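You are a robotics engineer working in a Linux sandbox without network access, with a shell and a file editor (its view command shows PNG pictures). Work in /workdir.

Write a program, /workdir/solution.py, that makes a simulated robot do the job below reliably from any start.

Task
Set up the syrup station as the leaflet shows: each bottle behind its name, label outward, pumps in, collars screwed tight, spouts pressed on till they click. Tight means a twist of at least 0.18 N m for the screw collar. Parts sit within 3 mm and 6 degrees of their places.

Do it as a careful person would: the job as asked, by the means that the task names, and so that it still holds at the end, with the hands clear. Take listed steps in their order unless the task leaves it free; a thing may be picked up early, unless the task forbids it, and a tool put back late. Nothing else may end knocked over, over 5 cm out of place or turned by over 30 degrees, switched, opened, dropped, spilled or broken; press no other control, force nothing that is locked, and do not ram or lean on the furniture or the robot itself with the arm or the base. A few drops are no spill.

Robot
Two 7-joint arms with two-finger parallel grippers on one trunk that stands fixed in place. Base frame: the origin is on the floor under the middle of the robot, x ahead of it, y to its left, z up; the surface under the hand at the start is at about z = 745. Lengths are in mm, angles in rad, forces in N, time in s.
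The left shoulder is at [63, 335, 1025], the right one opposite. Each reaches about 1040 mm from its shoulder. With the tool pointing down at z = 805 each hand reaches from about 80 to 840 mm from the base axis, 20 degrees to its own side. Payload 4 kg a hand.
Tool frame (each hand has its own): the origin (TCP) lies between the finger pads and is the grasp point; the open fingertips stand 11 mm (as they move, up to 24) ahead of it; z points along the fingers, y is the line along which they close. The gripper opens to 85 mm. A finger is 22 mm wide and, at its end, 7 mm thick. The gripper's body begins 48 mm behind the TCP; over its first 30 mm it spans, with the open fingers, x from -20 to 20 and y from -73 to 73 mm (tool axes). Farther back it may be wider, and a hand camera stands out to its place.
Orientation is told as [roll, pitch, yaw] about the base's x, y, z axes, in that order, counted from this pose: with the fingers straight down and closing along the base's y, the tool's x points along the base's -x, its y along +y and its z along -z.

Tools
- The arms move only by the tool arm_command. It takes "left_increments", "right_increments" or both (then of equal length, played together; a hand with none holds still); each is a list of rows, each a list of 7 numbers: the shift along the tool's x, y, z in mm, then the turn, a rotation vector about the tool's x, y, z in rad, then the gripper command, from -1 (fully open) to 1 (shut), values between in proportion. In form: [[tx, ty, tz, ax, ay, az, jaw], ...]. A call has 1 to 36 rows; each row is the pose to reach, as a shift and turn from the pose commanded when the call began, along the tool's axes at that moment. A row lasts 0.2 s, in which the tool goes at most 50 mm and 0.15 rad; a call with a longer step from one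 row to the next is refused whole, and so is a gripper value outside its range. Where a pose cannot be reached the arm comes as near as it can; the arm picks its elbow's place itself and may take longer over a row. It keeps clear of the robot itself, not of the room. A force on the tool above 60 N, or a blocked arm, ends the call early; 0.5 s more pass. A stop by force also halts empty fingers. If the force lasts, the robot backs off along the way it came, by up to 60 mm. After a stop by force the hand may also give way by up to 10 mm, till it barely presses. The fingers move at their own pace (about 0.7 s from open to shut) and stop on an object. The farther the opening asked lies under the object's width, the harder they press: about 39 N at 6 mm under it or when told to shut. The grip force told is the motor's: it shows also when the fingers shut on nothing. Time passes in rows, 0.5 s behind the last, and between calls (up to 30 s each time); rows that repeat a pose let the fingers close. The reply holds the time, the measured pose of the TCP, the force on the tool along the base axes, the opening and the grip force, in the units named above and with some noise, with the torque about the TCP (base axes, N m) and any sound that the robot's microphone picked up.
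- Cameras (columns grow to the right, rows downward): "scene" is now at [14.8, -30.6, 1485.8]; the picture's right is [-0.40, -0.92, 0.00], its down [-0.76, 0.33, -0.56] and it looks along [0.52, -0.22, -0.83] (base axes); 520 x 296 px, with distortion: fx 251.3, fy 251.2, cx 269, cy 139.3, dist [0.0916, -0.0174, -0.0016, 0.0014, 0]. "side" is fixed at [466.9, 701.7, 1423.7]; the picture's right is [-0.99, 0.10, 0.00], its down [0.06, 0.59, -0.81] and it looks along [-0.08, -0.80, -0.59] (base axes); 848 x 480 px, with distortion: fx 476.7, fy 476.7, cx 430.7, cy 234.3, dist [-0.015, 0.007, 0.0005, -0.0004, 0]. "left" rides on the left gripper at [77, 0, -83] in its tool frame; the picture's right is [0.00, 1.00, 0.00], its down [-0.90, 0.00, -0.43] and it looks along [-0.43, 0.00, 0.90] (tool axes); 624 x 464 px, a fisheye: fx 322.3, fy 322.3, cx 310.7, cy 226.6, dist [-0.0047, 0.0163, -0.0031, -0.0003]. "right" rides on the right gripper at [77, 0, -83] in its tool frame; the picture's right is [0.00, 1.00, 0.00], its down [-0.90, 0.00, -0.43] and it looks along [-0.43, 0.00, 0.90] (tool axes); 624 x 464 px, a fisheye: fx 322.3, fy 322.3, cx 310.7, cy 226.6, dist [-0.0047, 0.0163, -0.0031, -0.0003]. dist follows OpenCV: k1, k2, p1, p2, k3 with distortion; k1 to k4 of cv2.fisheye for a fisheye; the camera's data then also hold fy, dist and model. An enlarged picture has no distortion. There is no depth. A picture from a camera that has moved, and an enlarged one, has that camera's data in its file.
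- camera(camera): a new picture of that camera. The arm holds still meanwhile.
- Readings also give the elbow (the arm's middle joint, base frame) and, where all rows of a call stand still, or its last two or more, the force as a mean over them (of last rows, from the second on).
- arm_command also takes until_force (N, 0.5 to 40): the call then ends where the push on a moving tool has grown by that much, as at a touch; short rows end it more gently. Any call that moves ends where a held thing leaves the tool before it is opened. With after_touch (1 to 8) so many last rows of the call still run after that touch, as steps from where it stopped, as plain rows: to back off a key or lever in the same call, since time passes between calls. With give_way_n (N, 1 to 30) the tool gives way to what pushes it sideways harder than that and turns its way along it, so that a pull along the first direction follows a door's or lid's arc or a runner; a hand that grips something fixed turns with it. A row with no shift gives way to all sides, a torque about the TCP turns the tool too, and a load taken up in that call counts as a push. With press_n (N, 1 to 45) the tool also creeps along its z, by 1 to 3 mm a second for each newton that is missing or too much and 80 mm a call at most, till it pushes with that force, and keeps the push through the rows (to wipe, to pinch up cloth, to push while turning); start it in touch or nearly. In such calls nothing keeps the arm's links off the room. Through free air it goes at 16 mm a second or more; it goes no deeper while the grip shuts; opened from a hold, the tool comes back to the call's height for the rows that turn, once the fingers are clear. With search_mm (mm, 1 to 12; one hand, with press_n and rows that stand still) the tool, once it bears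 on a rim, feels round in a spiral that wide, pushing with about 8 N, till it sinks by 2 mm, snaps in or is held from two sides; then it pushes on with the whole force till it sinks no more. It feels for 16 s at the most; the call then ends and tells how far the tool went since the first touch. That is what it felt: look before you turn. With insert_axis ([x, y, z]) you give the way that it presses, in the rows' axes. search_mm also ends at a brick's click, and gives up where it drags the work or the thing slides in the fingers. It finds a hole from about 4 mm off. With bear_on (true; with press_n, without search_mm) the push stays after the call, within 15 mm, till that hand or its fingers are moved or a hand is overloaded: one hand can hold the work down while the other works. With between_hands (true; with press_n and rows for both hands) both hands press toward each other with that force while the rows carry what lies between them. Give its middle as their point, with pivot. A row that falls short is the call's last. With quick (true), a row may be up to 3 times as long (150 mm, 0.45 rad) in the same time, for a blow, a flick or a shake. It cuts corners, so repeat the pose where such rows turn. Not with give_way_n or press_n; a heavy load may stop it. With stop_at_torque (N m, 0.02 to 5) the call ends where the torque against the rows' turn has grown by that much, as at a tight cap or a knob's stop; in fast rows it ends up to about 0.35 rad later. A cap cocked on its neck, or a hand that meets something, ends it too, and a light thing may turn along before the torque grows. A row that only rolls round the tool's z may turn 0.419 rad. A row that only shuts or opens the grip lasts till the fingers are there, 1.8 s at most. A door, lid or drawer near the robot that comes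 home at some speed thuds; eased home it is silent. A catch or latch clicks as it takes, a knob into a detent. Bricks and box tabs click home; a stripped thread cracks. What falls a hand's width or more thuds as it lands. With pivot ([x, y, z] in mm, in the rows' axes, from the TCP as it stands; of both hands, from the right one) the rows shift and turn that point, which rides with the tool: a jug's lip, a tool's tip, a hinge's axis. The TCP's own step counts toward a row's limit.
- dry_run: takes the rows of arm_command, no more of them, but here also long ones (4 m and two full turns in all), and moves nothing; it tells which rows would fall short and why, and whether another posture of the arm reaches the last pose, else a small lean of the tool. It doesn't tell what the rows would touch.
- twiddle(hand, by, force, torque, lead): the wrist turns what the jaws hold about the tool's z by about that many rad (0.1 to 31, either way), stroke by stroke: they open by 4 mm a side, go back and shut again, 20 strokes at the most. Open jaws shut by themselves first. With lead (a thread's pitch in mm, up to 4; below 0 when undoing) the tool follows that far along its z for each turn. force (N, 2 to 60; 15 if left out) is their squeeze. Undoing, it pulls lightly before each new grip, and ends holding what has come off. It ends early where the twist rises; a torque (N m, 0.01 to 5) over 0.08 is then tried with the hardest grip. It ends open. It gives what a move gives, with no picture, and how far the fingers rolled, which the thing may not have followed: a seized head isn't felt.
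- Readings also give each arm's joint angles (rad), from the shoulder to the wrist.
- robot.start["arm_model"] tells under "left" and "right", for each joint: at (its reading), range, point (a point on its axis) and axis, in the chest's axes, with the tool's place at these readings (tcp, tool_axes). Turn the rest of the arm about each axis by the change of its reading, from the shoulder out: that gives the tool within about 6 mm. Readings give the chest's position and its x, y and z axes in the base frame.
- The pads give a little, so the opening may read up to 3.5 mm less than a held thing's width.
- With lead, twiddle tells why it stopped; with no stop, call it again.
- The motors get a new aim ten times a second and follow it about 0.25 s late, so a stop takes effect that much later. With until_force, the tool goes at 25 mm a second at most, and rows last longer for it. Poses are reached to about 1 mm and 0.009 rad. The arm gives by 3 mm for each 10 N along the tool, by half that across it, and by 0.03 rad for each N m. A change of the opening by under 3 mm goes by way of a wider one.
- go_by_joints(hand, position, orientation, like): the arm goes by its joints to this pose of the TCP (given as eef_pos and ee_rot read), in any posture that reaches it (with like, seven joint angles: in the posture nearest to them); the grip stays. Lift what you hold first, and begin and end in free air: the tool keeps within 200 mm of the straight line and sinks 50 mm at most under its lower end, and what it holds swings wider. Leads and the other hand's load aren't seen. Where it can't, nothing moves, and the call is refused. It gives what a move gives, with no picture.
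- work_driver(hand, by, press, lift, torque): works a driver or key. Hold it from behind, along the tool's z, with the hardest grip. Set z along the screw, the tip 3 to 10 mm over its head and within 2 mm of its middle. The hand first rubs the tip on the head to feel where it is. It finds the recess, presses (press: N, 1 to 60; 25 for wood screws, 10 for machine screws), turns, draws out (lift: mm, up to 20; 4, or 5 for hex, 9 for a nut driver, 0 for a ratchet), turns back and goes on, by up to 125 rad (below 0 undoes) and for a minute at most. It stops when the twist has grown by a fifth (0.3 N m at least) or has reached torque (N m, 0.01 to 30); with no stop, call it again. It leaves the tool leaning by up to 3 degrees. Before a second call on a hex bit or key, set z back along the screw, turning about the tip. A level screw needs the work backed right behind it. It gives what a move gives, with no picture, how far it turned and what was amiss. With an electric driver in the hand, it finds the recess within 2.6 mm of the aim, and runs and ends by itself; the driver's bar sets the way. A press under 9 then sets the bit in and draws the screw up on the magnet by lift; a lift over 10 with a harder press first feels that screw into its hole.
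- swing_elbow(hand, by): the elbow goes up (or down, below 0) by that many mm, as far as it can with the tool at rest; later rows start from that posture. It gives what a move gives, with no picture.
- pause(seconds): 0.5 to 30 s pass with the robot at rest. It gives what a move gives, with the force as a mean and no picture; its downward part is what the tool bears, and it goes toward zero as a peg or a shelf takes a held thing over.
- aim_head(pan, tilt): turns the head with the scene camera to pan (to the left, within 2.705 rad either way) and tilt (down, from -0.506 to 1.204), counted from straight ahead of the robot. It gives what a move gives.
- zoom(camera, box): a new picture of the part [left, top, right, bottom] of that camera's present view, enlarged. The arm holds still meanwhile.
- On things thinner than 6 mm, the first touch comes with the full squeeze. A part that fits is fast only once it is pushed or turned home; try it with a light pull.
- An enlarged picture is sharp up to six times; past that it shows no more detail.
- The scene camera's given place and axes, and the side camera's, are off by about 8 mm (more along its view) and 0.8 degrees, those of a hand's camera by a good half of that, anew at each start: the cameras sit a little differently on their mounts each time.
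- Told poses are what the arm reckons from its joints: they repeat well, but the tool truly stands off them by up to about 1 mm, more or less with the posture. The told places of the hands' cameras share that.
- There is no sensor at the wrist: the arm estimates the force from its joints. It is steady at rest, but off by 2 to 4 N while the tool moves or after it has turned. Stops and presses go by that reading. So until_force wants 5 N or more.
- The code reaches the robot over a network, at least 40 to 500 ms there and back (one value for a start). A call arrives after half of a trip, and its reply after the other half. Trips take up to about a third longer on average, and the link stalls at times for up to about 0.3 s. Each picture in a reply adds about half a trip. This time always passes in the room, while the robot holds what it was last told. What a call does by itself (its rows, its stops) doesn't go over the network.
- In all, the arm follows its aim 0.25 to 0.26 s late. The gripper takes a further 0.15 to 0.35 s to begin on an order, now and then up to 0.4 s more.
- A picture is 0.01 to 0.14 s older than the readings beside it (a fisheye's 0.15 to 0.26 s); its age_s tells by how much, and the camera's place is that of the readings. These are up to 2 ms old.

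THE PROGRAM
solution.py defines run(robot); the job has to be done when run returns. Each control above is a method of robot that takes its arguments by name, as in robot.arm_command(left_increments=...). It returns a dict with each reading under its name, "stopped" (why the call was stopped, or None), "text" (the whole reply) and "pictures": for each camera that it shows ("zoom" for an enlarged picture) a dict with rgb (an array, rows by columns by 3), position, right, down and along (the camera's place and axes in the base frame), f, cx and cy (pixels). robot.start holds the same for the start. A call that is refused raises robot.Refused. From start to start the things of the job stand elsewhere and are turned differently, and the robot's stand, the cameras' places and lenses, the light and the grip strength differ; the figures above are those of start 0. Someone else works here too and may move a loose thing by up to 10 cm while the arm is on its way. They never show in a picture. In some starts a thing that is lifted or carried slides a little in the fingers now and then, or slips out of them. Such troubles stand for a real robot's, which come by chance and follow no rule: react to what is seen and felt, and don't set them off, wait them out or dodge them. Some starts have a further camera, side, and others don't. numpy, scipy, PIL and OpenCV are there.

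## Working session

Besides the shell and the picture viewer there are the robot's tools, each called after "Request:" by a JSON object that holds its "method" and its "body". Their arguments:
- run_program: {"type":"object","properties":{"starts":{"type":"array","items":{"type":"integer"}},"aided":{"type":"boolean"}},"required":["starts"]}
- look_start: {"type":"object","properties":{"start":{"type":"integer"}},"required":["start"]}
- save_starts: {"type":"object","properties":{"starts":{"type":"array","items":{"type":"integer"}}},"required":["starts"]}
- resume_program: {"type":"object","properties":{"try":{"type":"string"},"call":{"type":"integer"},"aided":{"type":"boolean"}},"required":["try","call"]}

Start 0 reads:
time: 0.0
left_eef_pos: [375.9, -0.9, 1052.0]
left_ee_rot: [0.0, 0.0, 0.0]
left_ft_force: [0.0, 0.0, 0.0]
left_ft_torque: [0.0, 0.0, 0.0]
left_finger_gap: 85.3
left_grip_force: 0.0
left_joint angles: [0.557, 0.389, -0.377, 1.382, 0.141, 1.398, 2.21]
left_elbow: [197.0, 251.9, 1414.9]
right_eef_pos: [399.3, -489.8, 1113.4]
right_ee_rot: [0.0, -0.002, -0.002]
right_ft_force: [0.0, 0.0, 0.0]
right_ft_torque: [0.0, 0.0, 0.0]
right_finger_gap: 85.3
right_grip_force: 0.1
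right_joint angles: [0.11, 0.155, 0.67, 1.501, -0.098, 1.517, -2.585]
right_elbow: [128.8, -329.0, 1440.1]
chest position: [0.1, -0.1, 1024.7]
chest axes: [[1.0, 0.0, 0.0], [0.0, 1.0, 0.0], [0.0, 0.0, 1.0]]
head pan, tilt: [-0.408, 0.974]
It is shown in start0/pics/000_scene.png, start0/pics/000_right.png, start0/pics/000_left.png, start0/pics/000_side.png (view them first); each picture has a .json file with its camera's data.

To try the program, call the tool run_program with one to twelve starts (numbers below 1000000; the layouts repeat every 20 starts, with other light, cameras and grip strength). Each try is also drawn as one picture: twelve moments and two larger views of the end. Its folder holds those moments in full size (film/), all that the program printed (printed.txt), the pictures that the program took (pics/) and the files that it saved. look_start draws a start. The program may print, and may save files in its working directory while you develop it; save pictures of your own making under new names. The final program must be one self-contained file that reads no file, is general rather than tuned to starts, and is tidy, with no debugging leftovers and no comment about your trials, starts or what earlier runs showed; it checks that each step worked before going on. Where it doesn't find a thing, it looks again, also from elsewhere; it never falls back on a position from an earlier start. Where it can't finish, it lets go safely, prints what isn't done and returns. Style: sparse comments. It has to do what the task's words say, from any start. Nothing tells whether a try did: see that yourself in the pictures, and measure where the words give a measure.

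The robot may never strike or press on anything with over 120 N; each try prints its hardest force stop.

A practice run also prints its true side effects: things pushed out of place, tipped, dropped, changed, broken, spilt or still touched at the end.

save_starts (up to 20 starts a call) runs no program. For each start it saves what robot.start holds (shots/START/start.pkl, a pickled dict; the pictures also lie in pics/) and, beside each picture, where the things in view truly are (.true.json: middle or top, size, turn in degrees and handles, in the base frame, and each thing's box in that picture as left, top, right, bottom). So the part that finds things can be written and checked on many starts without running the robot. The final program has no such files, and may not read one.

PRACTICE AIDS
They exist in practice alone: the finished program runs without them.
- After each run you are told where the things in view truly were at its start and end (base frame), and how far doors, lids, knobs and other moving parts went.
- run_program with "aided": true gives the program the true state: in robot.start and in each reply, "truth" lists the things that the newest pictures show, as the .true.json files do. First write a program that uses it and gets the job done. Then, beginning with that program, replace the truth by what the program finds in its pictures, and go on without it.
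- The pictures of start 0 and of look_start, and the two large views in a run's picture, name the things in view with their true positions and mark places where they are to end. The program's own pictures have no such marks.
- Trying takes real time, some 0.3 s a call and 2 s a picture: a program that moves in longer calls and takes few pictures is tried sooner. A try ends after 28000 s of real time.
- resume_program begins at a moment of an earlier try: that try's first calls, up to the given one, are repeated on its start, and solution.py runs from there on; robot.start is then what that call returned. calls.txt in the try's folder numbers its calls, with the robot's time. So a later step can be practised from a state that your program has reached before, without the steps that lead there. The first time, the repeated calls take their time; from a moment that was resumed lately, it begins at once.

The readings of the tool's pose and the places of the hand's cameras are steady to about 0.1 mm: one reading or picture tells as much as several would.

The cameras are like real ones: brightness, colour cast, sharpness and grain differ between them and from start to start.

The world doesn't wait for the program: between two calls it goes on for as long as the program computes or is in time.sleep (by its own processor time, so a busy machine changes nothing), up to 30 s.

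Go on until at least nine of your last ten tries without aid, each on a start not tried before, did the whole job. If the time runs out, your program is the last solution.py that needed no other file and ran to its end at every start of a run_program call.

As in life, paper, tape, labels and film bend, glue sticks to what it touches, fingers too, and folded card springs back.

```bash
cd /workdir && ls -laR . | head -50 && for f in start0/pics/*.json; do echo $f; cat $f; echo; done; nproc; free -g; python3 -c "import cv2, numpy, scipy; print(cv2.__version__, numpy.__version__, scipy.__version__)"; python3 --version
```

```text
.:
total 16
drwxr-xr-x  4 agent agent 4096 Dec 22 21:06 .
drwxr-xr-x 22 root  root  4096 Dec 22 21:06 ..
drwxr-xr-x  2 agent agent 4096 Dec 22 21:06 pics
drwxr-xr-x  3 agent agent 4096 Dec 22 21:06 start0

./pics:
total 8
drwxr-xr-x 2 agent agent 4096 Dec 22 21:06 .
drwxr-xr-x 4 agent agent 4096 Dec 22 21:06 ..

./start0:
total 12
drwxr-xr-x 3 agent agent 4096 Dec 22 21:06 .
drwxr-xr-x 4 agent agent 4096 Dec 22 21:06 ..
drwxr-xr-x 2 agent agent 4096 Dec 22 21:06 pics

./start0/pics:
total 1572
drwxr-xr-x 2 agent agent   4096 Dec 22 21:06 .
drwxr-xr-x 3 agent agent   4096 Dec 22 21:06 ..
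-rw-r--r-- 1 agent agent    266 Jan  1  1970 000_left.json
-rw-r--r-- 1 agent agent 436731 Jan  1  1970 000_left.png
-rw-r--r-- 1 agent agent    273 Jan  1  1970 000_right.json
-rw-r--r-- 1 agent agent 343764 Jan  1  1970 000_right.png
-rw-r--r-- 1 agent agent    271 Jan  1  1970 000_scene.json
-rw-r--r-- 1 agent agent 211936 Jan  1  1970 000_scene.png
-rw-r--r-- 1 agent agent    272 Jan  1  1970 000_side.json
-rw-r--r-- 1 agent agent 588084 Jan  1  1970 000_side.png
start0/pics/000_left.json
{"position": [299.0, -1.3, 1135.5], "right": [-0.0, 1.0, 0.001], "down": [0.9026, -0.0004, 0.4305], "along": [0.4305, 0.001, -0.9026], "f": 322.3, "cx": 310.7, "cy": 226.6, "fy": 322.3, "dist": [-0.0047, 0.0163, -0.0031, -0.0003], "model": "fisheye", "age_s": 0.183}
start0/pics/000_right.json
{"position": [322.1, -489.5, 1196.0], "right": [0.0019, 1.0, 0.0006], "down": [0.9018, -0.0019, 0.4319], "along": [0.4319, -0.0002, -0.9018], "f": 322.3, "cx": 310.7, "cy": 226.6, "fy": 322.3, "dist": [-0.0047, 0.0163, -0.0031, -0.0003], "model": "fisheye", "age_s": 0.218}
start0/pics/000_scene.json
{"position": [14.8, -30.6, 1485.8], "right": [-0.3966, -0.918, 0.0], "down": [-0.7592, 0.328, -0.5621], "along": [0.516, -0.2229, -0.827], "f": 251.3, "cx": 269.0, "cy": 139.3, "fy": 251.2, "dist": [0.0916, -0.0174, -0.0016, 0.0014, 0], "model": "radial", "age_s": 0.055}
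start0/pics/000_side.json
{"position": [466.9, 701.7, 1423.7], "right": [-0.9947, 0.1028, 0.0], "down": [0.0608, 0.588, -0.8066], "along": [-0.0829, -0.8023, -0.5912], "f": 476.7, "cx": 430.7, "cy": 234.3, "fy": 476.7, "dist": [-0.015, 0.007, 0.0005, -0.0004, 0], "model": "radial", "age_s": 0.025}
2
               total        used        free      shared  buff/cache   available
Mem:               3           0           3           0           0           3
Swap:              0           0           0
4.12.0 2.3.5 1.16.1
Python 3.13.15
```

View /workdir/start0/pics/000_scene.png

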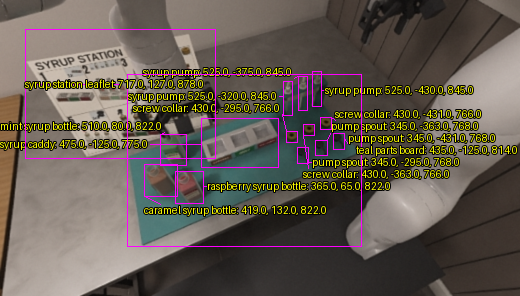

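View /workdir/start0/pics/000_right.png

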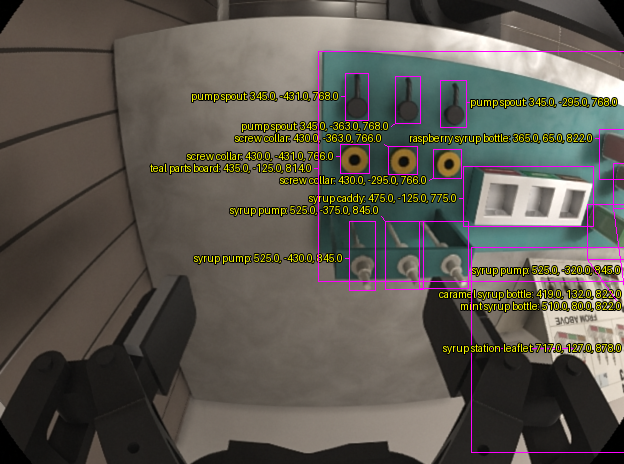

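View /workdir/start0/pics/000_left.png

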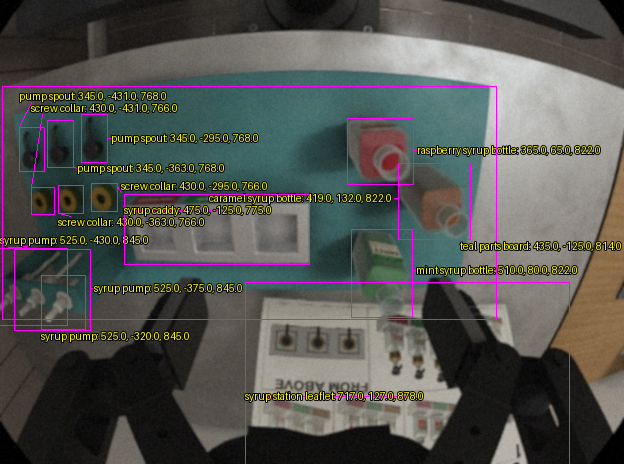

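View /workdir/start0/pics/000_side.png

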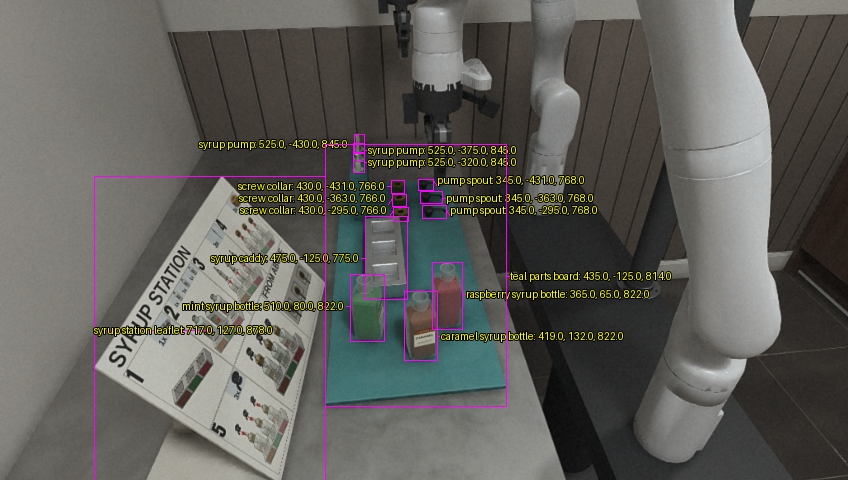

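Request:
{"method": "save_starts", "body": {"starts": [0,1,2,3,4,5,6,7,8,9,10,11,12,13,14,15,16,17,18,19]}}

```text
shots/0: start.pkl, pics/000_scene.true.json, pics/000_right.true.json, pics/000_left.true.json, pics/000_side.true.json
shots/1: start.pkl, pics/000_scene.true.json, pics/000_right.true.json, pics/000_left.true.json, pics/000_side.true.json
shots/2: start.pkl, pics/000_scene.true.json, pics/000_right.true.json, pics/000_left.true.json, pics/000_side.true.json
shots/3: start.pkl, pics/000_scene.true.json, pics/000_right.true.json, pics/000_left.true.json, pics/000_side.true.json
shots/4: start.pkl, pics/000_scene.true.json, pics/000_right.true.json, pics/000_left.true.json, pics/000_side.true.json
shots/5: start.pkl, pics/000_scene.true.json, pics/000_right.true.json, pics/000_left.true.json, pics/000_side.true.json
shots/6: start.pkl, pics/000_scene.true.json, pics/000_right.true.json, pics/000_left.true.json, pics/000_side.true.json
shots/7: start.pkl, pics/000_scene.true.json, pics/000_right.true.json, pics/000_left.true.json, pics/000_side.true.json
shots/8: start.pkl, pics/000_scene.true.json, pics/000_right.true.json, pics/000_left.true.json, pics/000_side.true.json
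shots/9: start.pkl, pics/000_scene.true.json, pics/000_right.true.json, pics/000_left.true.json, pics/000_side.true.json
shots/10: start.pkl, pics/000_scene.true.json, pics/000_right.true.json, pics/000_left.true.json, pics/000_side.true.json
shots/11: start.pkl, pics/000_scene.true.json, pics/000_right.true.json, pics/000_left.true.json, pics/000_side.true.json
shots/12: start.pkl, pics/000_scene.true.json, pics/000_right.true.json, pics/000_left.true.json, pics/000_side.true.json
shots/13: start.pkl, pics/000_scene.true.json, pics/000_right.true.json, pics/000_left.true.json, pics/000_side.true.json
shots/14: start.pkl, pics/000_scene.true.json, pics/000_right.true.json, pics/000_left.true.json, pics/000_side.true.json
shots/15: start.pkl, pics/000_scene.true.json, pics/000_right.true.json, pics/000_left.true.json, pics/000_side.true.json
shots/16: start.pkl, pics/000_scene.true.json, pics/000_right.true.json, pics/000_left.true.json, pics/000_side.true.json
shots/17: start.pkl, pics/000_scene.true.json, pics/000_right.true.json, pics/000_left.true.json, pics/000_side.true.json
shots/18: start.pkl, pics/000_scene.true.json, pics/000_right.true.json, pics/000_left.true.json, pics/000_side.true.json
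shots/19: start.pkl, pics/000_scene.true.json, pics/000_right.true.json, pics/000_left.true.json, pics/000_side.true.json
```

Request:
{"method": "look_start", "body": {"start": 1}}

```text
time: 0.0
left_eef_pos: [376.2, 11.5, 1031.1]
left_ee_rot: [0.003, 0.0, 0.0]
left_ft_force: [0.0, 0.0, 0.0]
left_ft_torque: [0.0, 0.0, 0.0]
left_finger_gap: 85.1
left_grip_force: 0.0
left_joint angles: [0.7, 0.358, -0.127, 1.47, 0.049, 1.319, 2.311]
left_elbow: [174.9, 240.2, 1418.8]
right_eef_pos: [462.6, -423.8, 1106.6]
right_ee_rot: [0.0, -0.002, 0.0]
right_ft_force: [0.0, 0.0, 0.0]
right_ft_torque: [0.0, 0.0, 0.0]
right_finger_gap: 85.1
right_grip_force: 0.1
right_joint angles: [0.571, 0.372, 1.197, 1.417, -0.346, 1.581, -2.545]
right_elbow: [198.1, -252.0, 1414.9]
chest position: [-0.0, 0.1, 1024.7]
chest axes: [[1.0, 0.0004, 0.0], [-0.0004, 1.0, 0.0], [0.0, 0.0, 1.0]]
head pan, tilt: [-0.396, 0.77]
pictures: runs/002_start1/pics/000_scene.png, runs/002_start1/pics/000_right.png, runs/002_start1/pics/000_left.png, runs/002_start1/pics/000_side.png
```

```bash
cd /workdir && ls shots/0 shots/0/pics shots/3/pics; cat shots/0/pics/000_scene.true.json; echo; python3 -c "
import pickle
d=pickle.load(open('shots/0/start.pkl','rb'))
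for k,v in d.items():
    if k=='pictures':
        for c,p in v.items(): print(c,{a:(b if a!='rgb' else b.shape) for a,b in p.items()})
    else: print(k,v)
"
```

```text
shots/0:
pics
start.pkl

shots/0/pics:
000_left.json
000_left.png
000_left.true.json
000_right.json
000_right.png
000_right.true.json
000_scene.json
000_scene.png
000_scene.true.json
000_side.json
000_side.png
000_side.true.json

shots/3/pics:
000_left.json
000_left.png
000_left.true.json
000_right.json
000_right.png
000_right.true.json
000_scene.json
000_scene.png
000_scene.true.json
000_side.json
000_side.png
000_side.true.json
{"time_s": 0.0, "things": [{"name": "caramel syrup bottle", "centre": [419.0, 132.0, 822.0], "size": [48.0, 48.0, 130.0], "yaw": -170.0, "tilt": 0, "foot_top_z": [757.0, 887.0], "box": [144, 164, 177, 196]}, {"name": "syrup pump", "centre": [525.0, -320.0, 845.0], "size": [26.0, 26.0, 160.0], "yaw": -90.0, "tilt": 0, "foot_top_z": [765.0, 925.0], "box": [283, 81, 292, 115]}, {"name": "mint syrup bottle", "centre": [510.0, 80.0, 822.0], "size": [48.0, 48.0, 130.0], "yaw": -102.0, "tilt": 0, "foot_top_z": [757.0, 887.0], "box": [160, 134, 186, 165]}, {"name": "syrup pump", "centre": [525.0, -375.0, 845.0], "size": [26.0, 26.0, 160.0], "yaw": -90.0, "tilt": 0, "foot_top_z": [765.0, 925.0], "box": [298, 76, 307, 110]}, {"name": "raspberry syrup bottle", "centre": [365.0, 65.0, 822.0], "size": [48.0, 48.0, 130.0], "yaw": -85.0, "tilt": 0, "foot_top_z": [757.0, 887.0], "box": [174, 171, 203, 204]}, {"name": "syrup pump", "centre": [525.0, -430.0, 845.0], "size": [26.0, 26.0, 160.0], "yaw": -90.0, "tilt": 0, "foot_top_z": [765.0, 925.0], "box": [312, 71, 321, 106]}, {"name": "screw collar", "centre": [430.0, -295.0, 766.0], "size": [36.0, 36.0, 18.0], "yaw": -90.0, "tilt": 0, "foot_top_z":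 [757.0, 775.0], "box": [286, 131, 297, 142]}, {"name": "pump spout", "centre": [345.0, -295.0, 768.0], "size": [28.0, 59.0, 22.0], "yaw": -90.0, "tilt": 0, "foot_top_z": [757.0, 779.0], "box": [297, 147, 308, 163]}, {"name": "screw collar", "centre": [430.0, -363.0, 766.0], "size": [36.0, 36.0, 18.0], "yaw": -90.0, "tilt": 0, "foot_top_z": [757.0, 775.0], "box": [303, 124, 314, 135]}, {"name": "pump spout", "centre": [345.0, -363.0, 768.0], "size": [28.0, 59.0, 22.0], "yaw": -90.0, "tilt": 0, "foot_top_z": [757.0, 779.0], "box": [315, 140, 327, 155]}, {"name": "screw collar", "centre": [430.0, -431.0, 766.0], "size": [36.0, 36.0, 18.0], "yaw": -90.0, "tilt": 0, "foot_top_z": [757.0, 775.0], "box": [320, 117, 331, 129]}, {"name": "pump spout", "centre": [345.0, -431.0, 768.0], "size": [28.0, 59.0, 22.0], "yaw": -90.0, "tilt": 0, "foot_top_z": [757.0, 779.0], "box": [333, 133, 344, 149]}, {"name": "syrup caddy", "centre": [475.0, -125.0, 775.0], "size": [240.0, 80.0, 36.0], "yaw": -90.0, "tilt": 0, "foot_top_z": [757.0, 793.0], "box": [201, 118, 278, 167]}, {"name": "teal parts board", "centre": [435.0, -125.0, 814.0], "size": [700.0, 300.0, 138.0], "yaw": -90.0, "tilt": 0, "foot_top_z": [745.0, 883.0], "box": [127, 74, 361, 246]}, {"name": "syrup station leaflet", "centre": [717.0, 127.0, 878.0], "size": [420.0, 193.0, 265.0], "yaw": -95.0, "tilt": 0, "foot_top_z": [745.0, 1010.0], "box": [25, 29, 215, 158]}]}
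stopped None
text time: 0.0
left_eef_pos: [375.9, -0.9, 1052.0]
left_ee_rot: [0.0, 0.0, 0.0]
left_ft_force: [0.0, 0.0, 0.0]
left_ft_torque: [0.0, 0.0, 0.0]
left_finger_gap: 85.3
left_grip_force: 0.0
left_joint angles: [0.557, 0.389, -0.377, 1.382, 0.141, 1.398, 2.21]
left_elbow: [197.0, 251.9, 1414.9]
right_eef_pos: [399.3, -489.8, 1113.4]
right_ee_rot: [0.0, -0.002, -0.002]
right_ft_force: [0.0, 0.0, 0.0]
right_ft_torque: [0.0, 0.0, 0.0]
right_finger_gap: 85.3
right_grip_force: 0.1
right_joint angles: [0.11, 0.155, 0.67, 1.501, -0.098, 1.517, -2.585]
right_elbow: [128.8, -329.0, 1440.1]
chest position: [0.1, -0.1, 1024.7]
chest axes: [[1.0, 0.0, 0.0], [0.0, 1.0, 0.0], [0.0, 0.0, 1.0]]
head pan, tilt: [-0.408, 0.974]
time 0.0
left_eef_pos [375.9, -0.9, 1052.0]
left_ee_rot [0.0, 0.0, 0.0]
left_ft_force [0.0, 0.0, 0.0]
left_ft_torque [0.0, 0.0, 0.0]
left_finger_gap 85.3
left_grip_force 0.0
left_joint angles [0.557, 0.389, -0.377, 1.382, 0.141, 1.398, 2.21]
left_elbow [197.0, 251.9, 1414.9]
right_eef_pos [399.3, -489.8, 1113.4]
right_ee_rot [0.0, -0.002, -0.002]
right_ft_force [0.0, 0.0, 0.0]
right_ft_torque [0.0, 0.0, 0.0]
right_finger_gap 85.3
right_grip_force 0.1
right_joint angles [0.11, 0.155, 0.67, 1.501, -0.098, 1.517, -2.585]
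right_elbow [128.8, -329.0, 1440.1]
chest position [0.1, -0.1, 1024.7]
chest axes [[1.0, 0.0, 0.0], [0.0, 1.0, 0.0], [0.0, 0.0, 1.0]]
head pan, tilt [-0.408, 0.974]
scene {'position': array([  14.8,  -30.6, 1485.8]), 'right': array([-0.3966, -0.918 ,  0.    ]), 'down': array([-0.7592,  0.328 , -0.5621]), 'along': array([ 0.516 , -0.2229, -0.827 ]), 'f': 251.3, 'cx': 269.0, 'cy': 139.3, 'fy': 251.2, 'dist': array([ 0.0916, -0.0174, -0.0016,  0.0014,  0.    ]), 'model': 'radial', 'age_s': 0.055, 'rgb': (296, 520, 3)}
right {'position': array([ 322.1, -489.5, 1196. ]), 'right': array([1.9e-03, 1.0e+00, 6.0e-04]), 'down': array([ 0.9018, -0.0019,  0.4319]), 'along': array([ 4.319e-01, -2.000e-04, -9.018e-01]), 'f': 322.3, 'cx': 310.7, 'cy': 226.6, 'fy': 322.3, 'dist': array([-0.0047,  0.0163, -0.0031, -0.0003]), 'model': 'fisheye', 'age_s': 0.218, 'rgb': (464, 624, 3)}
left {'position': array([ 299. ,   -1.3, 1135.5]), 'right': array([-0.   ,  1.   ,  0.001]), 'down': array([ 9.026e-01, -4.000e-04,  4.305e-01]), 'along': array([ 0.4305,  0.001 , -0.9026]), 'f': 322.3, 'cx': 310.7, 'cy': 226.6, 'fy': 322.3, 'dist': array([-0.0047,  0.0163, -0.0031, -0.0003]), 'model': 'fisheye', 'age_s': 0.183, 'rgb': (464, 624, 3)}
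side {'position': array([ 466.9,  701.7, 1423.7]), 'right': array([-0.9947,  0.1028,  0.    ]), 'down': array([ 0.0608,  0.588 , -0.8066]), 'along': array([-0.0829, -0.8023, -0.5912]), 'f': 476.7, 'cx': 430.7, 'cy': 234.3, 'fy': 476.7, 'dist': array([-0.015 ,  0.007 ,  0.0005, -0.0004,  0.    ]), 'model': 'radial', 'age_s': 0.025, 'rgb': (480, 848, 3)}
arm_model {'left': {'at': [0.55693, 0.38956, -0.37629, 1.3816, 0.14207, 1.39731, 2.20959], 'range': [[-3.05433, 3.05433], [-2.19911, 2.19911], [-3.05433, 3.05433], [0.03491, 2.53073], [-3.05433, 3.05433], [-2.04204, 2.04204], [-3.05433, 3.05433]], 'point': [[60.0, 330.0, -128.4], [62.8, 334.6, 0.0], [134.0, 297.7, 194.6], [196.9, 251.6, 390.1], [314.3, 82.9, 355.0], [376.4, -0.9, 336.7], [376.2, -1.0, 169.2]], 'axis': [[0.0, 0.0, -1.0], [0.5286, 0.8489, 0.0], [0.3224, -0.2007, 0.9251], [0.7801, 0.6099, -0.1395], [0.5872, -0.7907, -0.1729], [0.8028, 0.5962, -0.0001], [-0.0003, 0.0002, -1.0]], 'slides': [False, False, False, False, False, False, False], 'tcp': [376.1, -1.0, 27.2], 'tool_axes': [[-1.0, 0.0, 0.0003], [0.0, 1.0, 0.0002], [-0.0003, 0.0002, -1.0]]}, 'right': {'at': [0.11048, 0.15516, 0.67021, 1.50151, -0.09704, 1.51739, -2.58431], 'range': [[-3.05433, 3.05433], [-2.19911, 2.19911], [-3.05433, 3.05433], [0.03491, 2.53073], [-3.05433, 3.05433], [-2.04204, 2.04204], [-3.05433, 3.05433]], 'point': [[60.0, -330.0, -128.4], [60.6, -335.3, 0.0], [93.6, -338.1, 207.9], [129.3, -329.1, 415.1], [309.1, -434.1, 403.6], [398.9, -490.0, 398.0], [399.2, -489.8, 230.6]], 'axis': [[0.0, 0.0, 1.0], [-0.1103, 0.9939, 0.0], [-0.1536, -0.017, -0.988], [0.5235, 0.8466, -0.096], [-0.8467, 0.5294, 0.0523], [0.5302, 0.8479, 0.0007], [-0.0013, 0.0, 1.0]], 'slides': [False, False, False, False, False, False, False], 'tcp': [399.3, -489.8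, 88.5], 'tool_axes': [[-1.0, 0.0016, -0.0013], [0.0016, 1.0, 0.0], [0.0013, 0.0, -1.0]]}}
```

View /workdir/runs/002_start1/pics/000_scene.png

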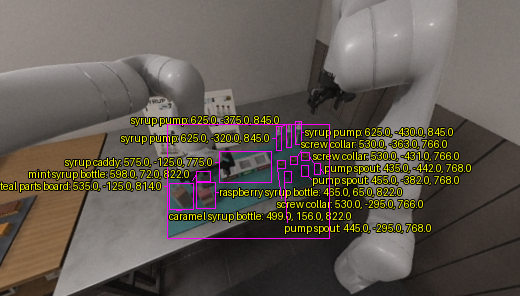

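```bash
cd /workdir && cat > lay.py <<'E'
import json,glob,pickle,sys
for s in (map(int,sys.argv[1:]) if len(sys.argv)>1 else range(20)):
    T={}
    for f in glob.glob(f'shots/{s}/pics/*.true.json'):
        for t in json.load(open(f))['things']:
            T[(t['name'],tuple(t['centre']))]=t
    d=pickle.load(open(f'shots/{s}/start.pkl','rb'))
    print('==',s,list(d['pictures']),'L',d['left_eef_pos'],'R',d['right_eef_pos'],'chest',d['chest position'],d['head pan, tilt'])
    by={}
    for (n,c),t in sorted(T.items()):
        by.setdefault((n,tuple(t['size'])),[]).append((*[int(x) for x in c],int(t['yaw'])))
    for n,v in by.items(): print('  ',n[0],[int(x) for x in n[1]],*v)
E
python3 lay.py
```

```text
== 0 ['scene', 'right', 'left', 'side'] L [375.9, -0.9, 1052.0] R [399.3, -489.8, 1113.4] chest [0.1, -0.1, 1024.7] [-0.408, 0.974]
   caramel syrup bottle [48, 48, 130] (419, 132, 822, -170)
   mint syrup bottle [48, 48, 130] (510, 80, 822, -102)
   pump spout [28, 59, 22] (345, -431, 768, -90) (345, -363, 768, -90) (345, -295, 768, -90)
   raspberry syrup bottle [48, 48, 130] (365, 65, 822, -85)
   screw collar [36, 36, 18] (430, -431, 766, -90) (430, -363, 766, -90) (430, -295, 766, -90)
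   syrup caddy [240, 80, 36] (475, -125, 775, -90)
   syrup pump [26, 26, 160] (525, -430, 845, -90) (525, -375, 845, -90) (525, -320, 845, -90)
   syrup station leaflet [420, 193, 265] (717, 127, 878, -95)
   teal parts board [700, 300, 138] (435, -125, 814, -90)
== 1 ['scene', 'right', 'left', 'side'] L [376.2, 11.5, 1031.1] R [462.6, -423.8, 1106.6] chest [-0.0, 0.1, 1024.7] [-0.396, 0.77]
   caramel syrup bottle [48, 48, 130] (499, 156, 822, 124)
   mint syrup bottle [48, 48, 130] (598, 72, 822, 151)
   pump spout [28, 59, 22] (435, -442, 768, -128) (445, -295, 768, -90) (455, -382, 768, 83)
   raspberry syrup bottle [48, 48, 130] (465, 65, 822, -85)
   screw collar [36, 36, 18] (530, -431, 766, -90) (530, -363, 766, -90) (530, -295, 766, -90)
   syrup caddy [240, 80, 36] (575, -125, 775, -90)
   syrup pump [26, 26, 160] (625, -430, 845, -90) (625, -375, 845, -90) (625, -320, 845, -90)
   teal parts board [700, 300, 138] (535, -125, 814, -90)
== 2 ['scene', 'right', 'left', 'side'] L [420.7, 185.2, 1098.8] R [416.7, -193.6, 1135.7] chest [-0.1, 0.1, 1024.8] [0.216, 1.033]
   caramel syrup bottle [48, 48, 130] (408, 369, 822, -76)
   mint syrup bottle [48, 48, 130] (496, 294, 822, -102)
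   pump spout [28, 59, 22] (337, -90, 768, 2) (345, -231, 768, -90) (345, -163, 768, -90)
   raspberry syrup bottle [48, 48, 130] (357, 284, 822, -95)
   screw collar [36, 36, 18] (430, -231, 766, -90) (430, -163, 766, -90) (430, -95, 766, -90)
   syrup caddy [240, 80, 36] (475, 75, 775, -90)
   syrup pump [26, 26, 160] (525, -230, 845, -90) (525, -175, 845, -90) (525, -120, 845, -90)
   syrup station leaflet [420, 193, 265] (703, 257, 878, -89)
   teal parts board [700, 300, 138] (435, 75, 814, -90)
== 3 ['scene', 'right', 'left', 'side'] L [374.6, 31.7, 1033.9] R [497.0, -435.9, 1087.5] chest [-0.2, 0.1, 1024.8] [-0.091, 0.941]
   caramel syrup bottle [48, 48, 130] (465, 210, 822, -82)
   mint syrup bottle [48, 48, 130] (560, 130, 822, -102)
   pump spout [28, 59, 22] (395, -381, 768, -90) (395, -313, 768, -90) (395, -245, 768, -90)
   raspberry syrup bottle [48, 48, 130] (415, 115, 822, -85)
   screw collar [36, 36, 18] (480, -313, 766, -90) (480, -245, 766, -90) (489, -385, 766, -69)
   syrup caddy [240, 80, 36] (525, -75, 775, -90)
   syrup pump [26, 26, 160] (575, -380, 845, -90) (575, -325, 845, -90) (575, -270, 845, -90)
   teal parts board [700, 300, 138] (485, -75, 814, -90)
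== 4 ['scene', 'right', 'left', 'side'] L [538.4, 71.7, 1079.2] R [429.4, -333.5, 1070.6] chest [-0.0, 0.1, 1025.0] [-0.209, 0.881]
   caramel syrup bottle [48, 48, 130] (515, 160, 822, -82)
   mint syrup bottle [48, 48, 130] (610, 80, 822, -102)
   pump spout [28, 59, 22] (445, -431, 768, -90) (445, -363, 768, -90) (445, -295, 768, -90)
   raspberry syrup bottle [48, 48, 130] (478, 53, 822, 69)
   screw collar [36, 36, 18] (511, -426, 766, -90) (530, -363, 766, -90) (530, -295, 766, -90)
   syrup caddy [240, 80, 36] (575, -125, 775, -90)
   syrup pump [26, 26, 160] (625, -430, 845, -90) (625, -375, 845, -90) (625, -320, 845, -90)
   syrup station leaflet [420, 193, 265] (860, 116, 878, -93)
   teal parts board [700, 300, 138] (535, -125, 814, -90)
== 5 ['scene', 'right', 'left', 'side'] L [424.1, 179.2, 1098.8] R [423.9, -177.5, 1067.2] chest [-0.2, -0.0, 1024.7] [0.204, 0.977]
   caramel syrup bottle [48, 48, 130] (445, 364, 822, -169)
   mint syrup bottle [48, 48, 130] (571, 277, 822, -135)
   pump spout [28, 59, 22] (395, -163, 768, -90) (397, -69, 768, -172) (404, -221, 768, -72)
   raspberry syrup bottle [48, 48, 130] (415, 265, 822, -85)
   screw collar [36, 36, 18] (480, -231, 766, -90) (480, -163, 766, -90) (480, -95, 766, -90)
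   syrup caddy [240, 80, 36] (525, 75, 775, -90)
   syrup pump [26, 26, 160] (575, -230, 845, -90) (575, -175, 845, -90) (575, -120, 845, -90)
   teal parts board [700, 300, 138] (485, 75, 814, -90)
== 6 ['scene', 'right', 'left', 'side'] L [540.8, 52.3, 1065.8] R [447.2, -439.2, 1034.1] chest [-0.1, 0.0, 1024.8] [-0.049, 0.967]
   caramel syrup bottle [48, 48, 130] (465, 210, 822, -82)
   mint syrup bottle [48, 48, 130] (560, 130, 822, -102)
   pump spout [28, 59, 22] (387, -247, 768, -30) (395, -381, 768, -90) (395, -313, 768, -90)
   raspberry syrup bottle [48, 48, 130] (404, 100, 822, 92)
   screw collar [36, 36, 18] (480, -381, 766, -90) (480, -313, 766, -90) (480, -245, 766, -90)
   syrup caddy [240, 80, 36] (525, -75, 775, -90)
   syrup pump [26, 26, 160] (575, -380, 845, -90) (575, -325, 845, -90) (575, -270, 845, -90)
   syrup station leaflet [420, 193, 265] (811, 190, 878, -92)
   teal parts board [700, 300, 138] (485, -75, 814, -90)
== 7 ['scene', 'right', 'left', 'side'] L [543.4, -1.1, 1087.5] R [402.7, -364.7, 1124.9] chest [0.2, -0.0, 1024.9] [-0.169, 0.941]
   caramel syrup bottle [48, 48, 130] (458, 145, 822, 34)
   mint syrup bottle [48, 48, 130] (560, 80, 822, -102)
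   pump spout [28, 59, 22] (395, -431, 768, -90) (395, -295, 768, -90) (408, -369, 768, 35)
   raspberry syrup bottle [48, 48, 130] (415, 65, 822, -85)
   screw collar [36, 36, 18] (480, -431, 766, -90) (480, -363, 766, -90) (480, -295, 766, -90)
   syrup caddy [240, 80, 36] (525, -125, 775, -90)
   syrup pump [26, 26, 160] (575, -430, 845, -90) (575, -375, 845, -90) (575, -320, 845, -90)
   syrup station leaflet [420, 193, 265] (803, 145, 878, -99)
   teal parts board [700, 300, 138] (485, -125, 814, -90)
== 8 ['scene', 'right', 'left', 'side'] L [438.0, 140.0, 1121.7] R [434.3, -150.6, 1052.7] chest [-0.2, 0.1, 1024.7] [0.209, 0.941]
   caramel syrup bottle [48, 48, 130] (522, 369, 822, -131)
   mint syrup bottle [48, 48, 130] (596, 282, 822, 98)
   pump spout [28, 59, 22] (445, -231, 768, -90) (445, -163, 768, -90) (445, -95, 768, -90)
   raspberry syrup bottle [48, 48, 130] (465, 265, 822, -85)
   screw collar [36, 36, 18] (517, -100, 766, 154) (525, -249, 766, 96) (530, -163, 766, -90)
   syrup caddy [240, 80, 36] (575, 75, 775, -90)
   syrup pump [26, 26, 160] (625, -230, 845, -90) (625, -175, 845, -90) (625, -120, 845, -90)
   teal parts board [700, 300, 138] (535, 75, 814, -90)
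== 9 ['scene', 'right', 'left', 'side'] L [543.2, 14.7, 1125.8] R [547.6, -409.4, 1029.2] chest [-0.1, 0.0, 1024.8] [-0.166, 0.986]
   caramel syrup bottle [48, 48, 130] (415, 210, 822, -82)
   mint syrup bottle [48, 48, 130] (510, 130, 822, -102)
   pump spout [28, 59, 22] (344, -385, 768, -168) (345, -313, 768, -90) (350, -256, 768, 85)
   raspberry syrup bottle [48, 48, 130] (365, 115, 822, -85)
   screw collar [36, 36, 18] (430, -381, 766, -90) (430, -313, 766, -90) (430, -245, 766, -90)
   syrup caddy [240, 80, 36] (475, -75, 775, -90)
   syrup pump [26, 26, 160] (525, -380, 845, -90) (525, -325, 845, -90) (525, -270, 845, -90)
   syrup station leaflet [420, 193, 265] (735, 155, 878, -99)
   teal parts board [700, 300, 138] (435, -75, 814, -90)
== 10 ['scene', 'right', 'left', 'side'] L [414.7, 197.8, 1087.0] R [437.3, -141.7, 1056.0] chest [0.1, 0.1, 1024.6] [0.162, 0.97]
   caramel syrup bottle [48, 48, 130] (465, 360, 822, -82)
   mint syrup bottle [48, 48, 130] (560, 280, 822, -102)
   pump spout [28, 59, 22] (395, -231, 768, -90) (395, -95, 768, -90) (396, -162, 768, 121)
   raspberry syrup bottle [48, 48, 130] (415, 265, 822, -85)
   screw collar [36, 36, 18] (480, -95, 766, -90) (492, -241, 766, -128) (497, -176, 766, 104)
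   syrup caddy [240, 80, 36] (525, 75, 775, -90)
   syrup pump [26, 26, 160] (575, -230, 845, -90) (575, -175, 845, -90) (575, -120, 845, -90)
   teal parts board [700, 300, 138] (485, 75, 814, -90)
== 11 ['scene', 'right', 'left', 'side'] L [542.4, -32.2, 1064.4] R [496.4, -429.6, 1049.6] chest [-0.1, 0.0, 1024.7] [-0.166, 0.906]
   caramel syrup bottle [48, 48, 130] (521, 140, 822, -32)
   mint syrup bottle [48, 48, 130] (610, 80, 822, -102)
   pump spout [28, 59, 22] (445, -431, 768, -90) (445, -363, 768, -90) (445, -295, 768, -90)
   raspberry syrup bottle [48, 48, 130] (465, 65, 822, -85)
   screw collar [36, 36, 18] (530, -431, 766, -90) (530, -363, 766, -90) (530, -295, 766, -90)
   syrup caddy [240, 80, 36] (575, -125, 775, -90)
   syrup pump [26, 26, 160] (625, -430, 845, -90) (625, -375, 845, -90) (625, -320, 845, -90)
   syrup station leaflet [420, 193, 265] (870, 37, 878, -90)
   teal parts board [700, 300, 138] (535, -125, 814, -90)
== 12 ['scene', 'right', 'left', 'side'] L [432.1, 157.0, 1086.0] R [454.5, -298.5, 1090.2] chest [0.3, -0.1, 1024.8] [-0.068, 0.984]
   caramel syrup bottle [48, 48, 130] (465, 310, 822, -82)
   mint syrup bottle [48, 48, 130] (577, 212, 822, 115)
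   pump spout [28, 59, 22] (395, -281, 768, -90) (395, -213, 768, -90) (395, -145, 768, -90)
   raspberry syrup bottle [48, 48, 130] (397, 212, 822, -59)
   screw collar [36, 36, 18] (480, -281, 766, -90) (480, -213, 766, -90) (480, -145, 766, -90)
   syrup caddy [240, 80, 36] (525, 25, 775, -90)
   syrup pump [26, 26, 160] (575, -280, 845, -90) (575, -225, 845, -90) (575, -170, 845, -90)
   syrup station leaflet [420, 193, 265] (773, 173, 878, -89)
   teal parts board [700, 300, 138] (485, 25, 814, -90)
== 13 ['scene', 'right', 'left', 'side'] L [538.6, 68.2, 1086.8] R [423.7, -339.9, 1133.4] chest [-0.2, -0.0, 1024.7] [-0.082, 1.019]
   caramel syrup bottle [48, 48, 130] (433, 188, 822, 84)
   mint syrup bottle [48, 48, 130] (510, 130, 822, -102)
   pump spout [28, 59, 22] (345, -313, 768, -90) (345, -245, 768, -90) (368, -378, 768, 48)
   raspberry syrup bottle [48, 48, 130] (365, 115, 822, -85)
   screw collar [36, 36, 18] (422, -239, 766, -30) (430, -381, 766, -90) (430, -313, 766, -90)
   syrup caddy [240, 80, 36] (475, -75, 775, -90)
   syrup pump [26, 26, 160] (525, -380, 845, -90) (525, -325, 845, -90) (525, -270, 845, -90)
   syrup station leaflet [420, 193, 265] (777, 125, 878, -75)
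   teal parts board [700, 300, 138] (435, -75, 814, -90)
== 14 ['scene', 'right', 'left', 'side'] L [456.2, 58.9, 1137.1] R [439.6, -447.0, 1075.6] chest [0.0, -0.0, 1024.8] [-0.251, 0.951]
   caramel syrup bottle [48, 48, 130] (465, 210, 822, -82)
   mint syrup bottle [48, 48, 130] (560, 130, 822, -102)
   pump spout [28, 59, 22] (395, -381, 768, -90) (395, -313, 768, -90) (395, -245, 768, -90)
   raspberry syrup bottle [48, 48, 130] (415, 115, 822, -85)
   screw collar [36, 36, 18] (480, -381, 766, -90) (480, -313, 766, -90) (480, -245, 766, -90)
   syrup caddy [240, 80, 36] (525, -75, 775, -90)
   syrup pump [26, 26, 160] (575, -380, 845, -90) (575, -325, 845, -90) (575, -270, 845, -90)
   teal parts board [700, 300, 138] (485, -75, 814, -90)
== 15 ['scene', 'right', 'left', 'side'] L [437.5, 141.1, 1057.3] R [428.8, -165.5, 1106.4] chest [0.2, 0.1, 1024.8] [0.175, 1.072]
   caramel syrup bottle [48, 48, 130] (365, 360, 822, -82)
   mint syrup bottle [48, 48, 130] (460, 280, 822, -102)
   pump spout [28, 59, 22] (295, -231, 768, -90) (295, -163, 768, -90) (295, -95, 768, -90)
   raspberry syrup bottle [48, 48, 130] (315, 265, 822, -85)
   screw collar [36, 36, 18] (368, -249, 766, -64) (380, -163, 766, -90) (380, -95, 766, -90)
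   syrup caddy [240, 80, 36] (425, 75, 775, -90)
   syrup pump [26, 26, 160] (475, -230, 845, -90) (475, -175, 845, -90) (475, -120, 845, -90)
   syrup station leaflet [420, 193, 265] (691, 257, 878, -92)
   teal parts board [700, 300, 138] (385, 75, 814, -90)
== 16 ['scene', 'right', 'left', 'side'] L [415.1, 197.0, 1078.8] R [509.3, -189.1, 1038.3] chest [0.1, -0.2, 1024.8] [0.059, 0.869]
   caramel syrup bottle [48, 48, 130] (567, 376, 822, 41)
   mint syrup bottle [48, 48, 130] (660, 280, 822, -102)
   pump spout [28, 59, 22] (495, -231, 768, -90) (495, -163, 768, -90) (518, -87, 768, -52)
   raspberry syrup bottle [48, 48, 130] (515, 265, 822, -85)
   screw collar [36, 36, 18] (565, -240, 766, 158) (580, -163, 766, -90) (580, -95, 766, -90)
   syrup caddy [240, 80, 36] (625, 75, 775, -90)
   syrup pump [26, 26, 160] (675, -230, 845, -90) (675, -175, 845, -90) (675, -120, 845, -90)
   teal parts board [700, 300, 138] (585, 75, 814, -90)
== 17 ['scene', 'right', 'left', 'side'] L [433.5, 152.2, 1058.1] R [454.8, -297.7, 1081.0] chest [0.0, 0.0, 1024.7] [0.058, 0.967]
   caramel syrup bottle [48, 48, 130] (450, 313, 822, 147)
   mint syrup bottle [48, 48, 130] (559, 243, 822, 86)
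   pump spout [28, 59, 22] (395, -213, 768, -90) (395, -145, 768, -90) (417, -297, 768, -23)
   raspberry syrup bottle [48, 48, 130] (415, 215, 822, -85)
   screw collar [36, 36, 18] (480, -213, 766, -90) (480, -145, 766, -90) (483, -296, 766, -141)
   syrup caddy [240, 80, 36] (525, 25, 775, -90)
   syrup pump [26, 26, 160] (575, -280, 845, -90) (575, -225, 845, -90) (575, -170, 845, -90)
   syrup station leaflet [420, 193, 265] (788, 298, 878, -90)
   teal parts board [700, 300, 138] (485, 25, 814, -90)
== 18 ['scene', 'right', 'left', 'side'] L [441.8, 127.7, 1093.6] R [412.0, -204.3, 1131.7] chest [-0.0, -0.1, 1025.0] [0.103, 0.96]
   caramel syrup bottle [48, 48, 130] (515, 310, 822, -82)
   mint syrup bottle [48, 48, 130] (593, 224, 822, -154)
   pump spout [28, 59, 22] (445, -281, 768, -90) (445, -145, 768, -90) (457, -206, 768, 52)
   raspberry syrup bottle [48, 48, 130] (450, 198, 822, 111)
   screw collar [36, 36, 18] (530, -281, 766, -90) (530, -213, 766, -90) (530, -145, 766, -90)
   syrup caddy [240, 80, 36] (575, 25, 775, -90)
   syrup pump [26, 26, 160] (625, -280, 845, -90) (625, -225, 845, -90) (625, -170, 845, -90)
   teal parts board [700, 300, 138] (535, 25, 814, -90)
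== 19 ['scene', 'right', 'left', 'side'] L [376.1, -6.7, 1116.6] R [476.6, -453.0, 1065.9] chest [0.1, -0.0, 1024.9] [-0.159, 0.899]
   caramel syrup bottle [48, 48, 130] (532, 175, 822, 107)
   mint syrup bottle [48, 48, 130] (623, 88, 822, -48)
   pump spout [28, 59, 22] (445, -431, 768, -90) (445, -363, 768, -90) (445, -295, 768, -90)
   raspberry syrup bottle [48, 48, 130] (474, 55, 822, 22)
   screw collar [36, 36, 18] (530, -363, 766, -90) (530, -295, 766, -90) (545, -432, 766, 8)
   syrup caddy [240, 80, 36] (575, -125, 775, -90)
   syrup pump [26, 26, 160] (625, -430, 845, -90) (625, -375, 845, -90) (625, -320, 845, -90)
   teal parts board [700, 300, 138] (535, -125, 814, -90)
```

```bash
cd /workdir && mkdir -p v && python3 -c "
from PIL import Image
W=Image.new('RGB',(520*4,296*5))
for s in range(20):
    im=Image.open(f'shots/{s}/pics/000_scene.png'); 
    W.paste(im,((s%4)*520,(s//4)*296)); print(im.size,end='')
W.save('v/scenes.png')
"
```

```text
(520, 296)(520, 296)(520, 296)(520, 296)(520, 296)(520, 296)(520, 296)(520, 296)(520, 296)(520, 296)(520, 296)(520, 296)(520, 296)(520, 296)(520, 296)(520, 296)(520, 296)(520, 296)(520, 296)(520, 296)
```

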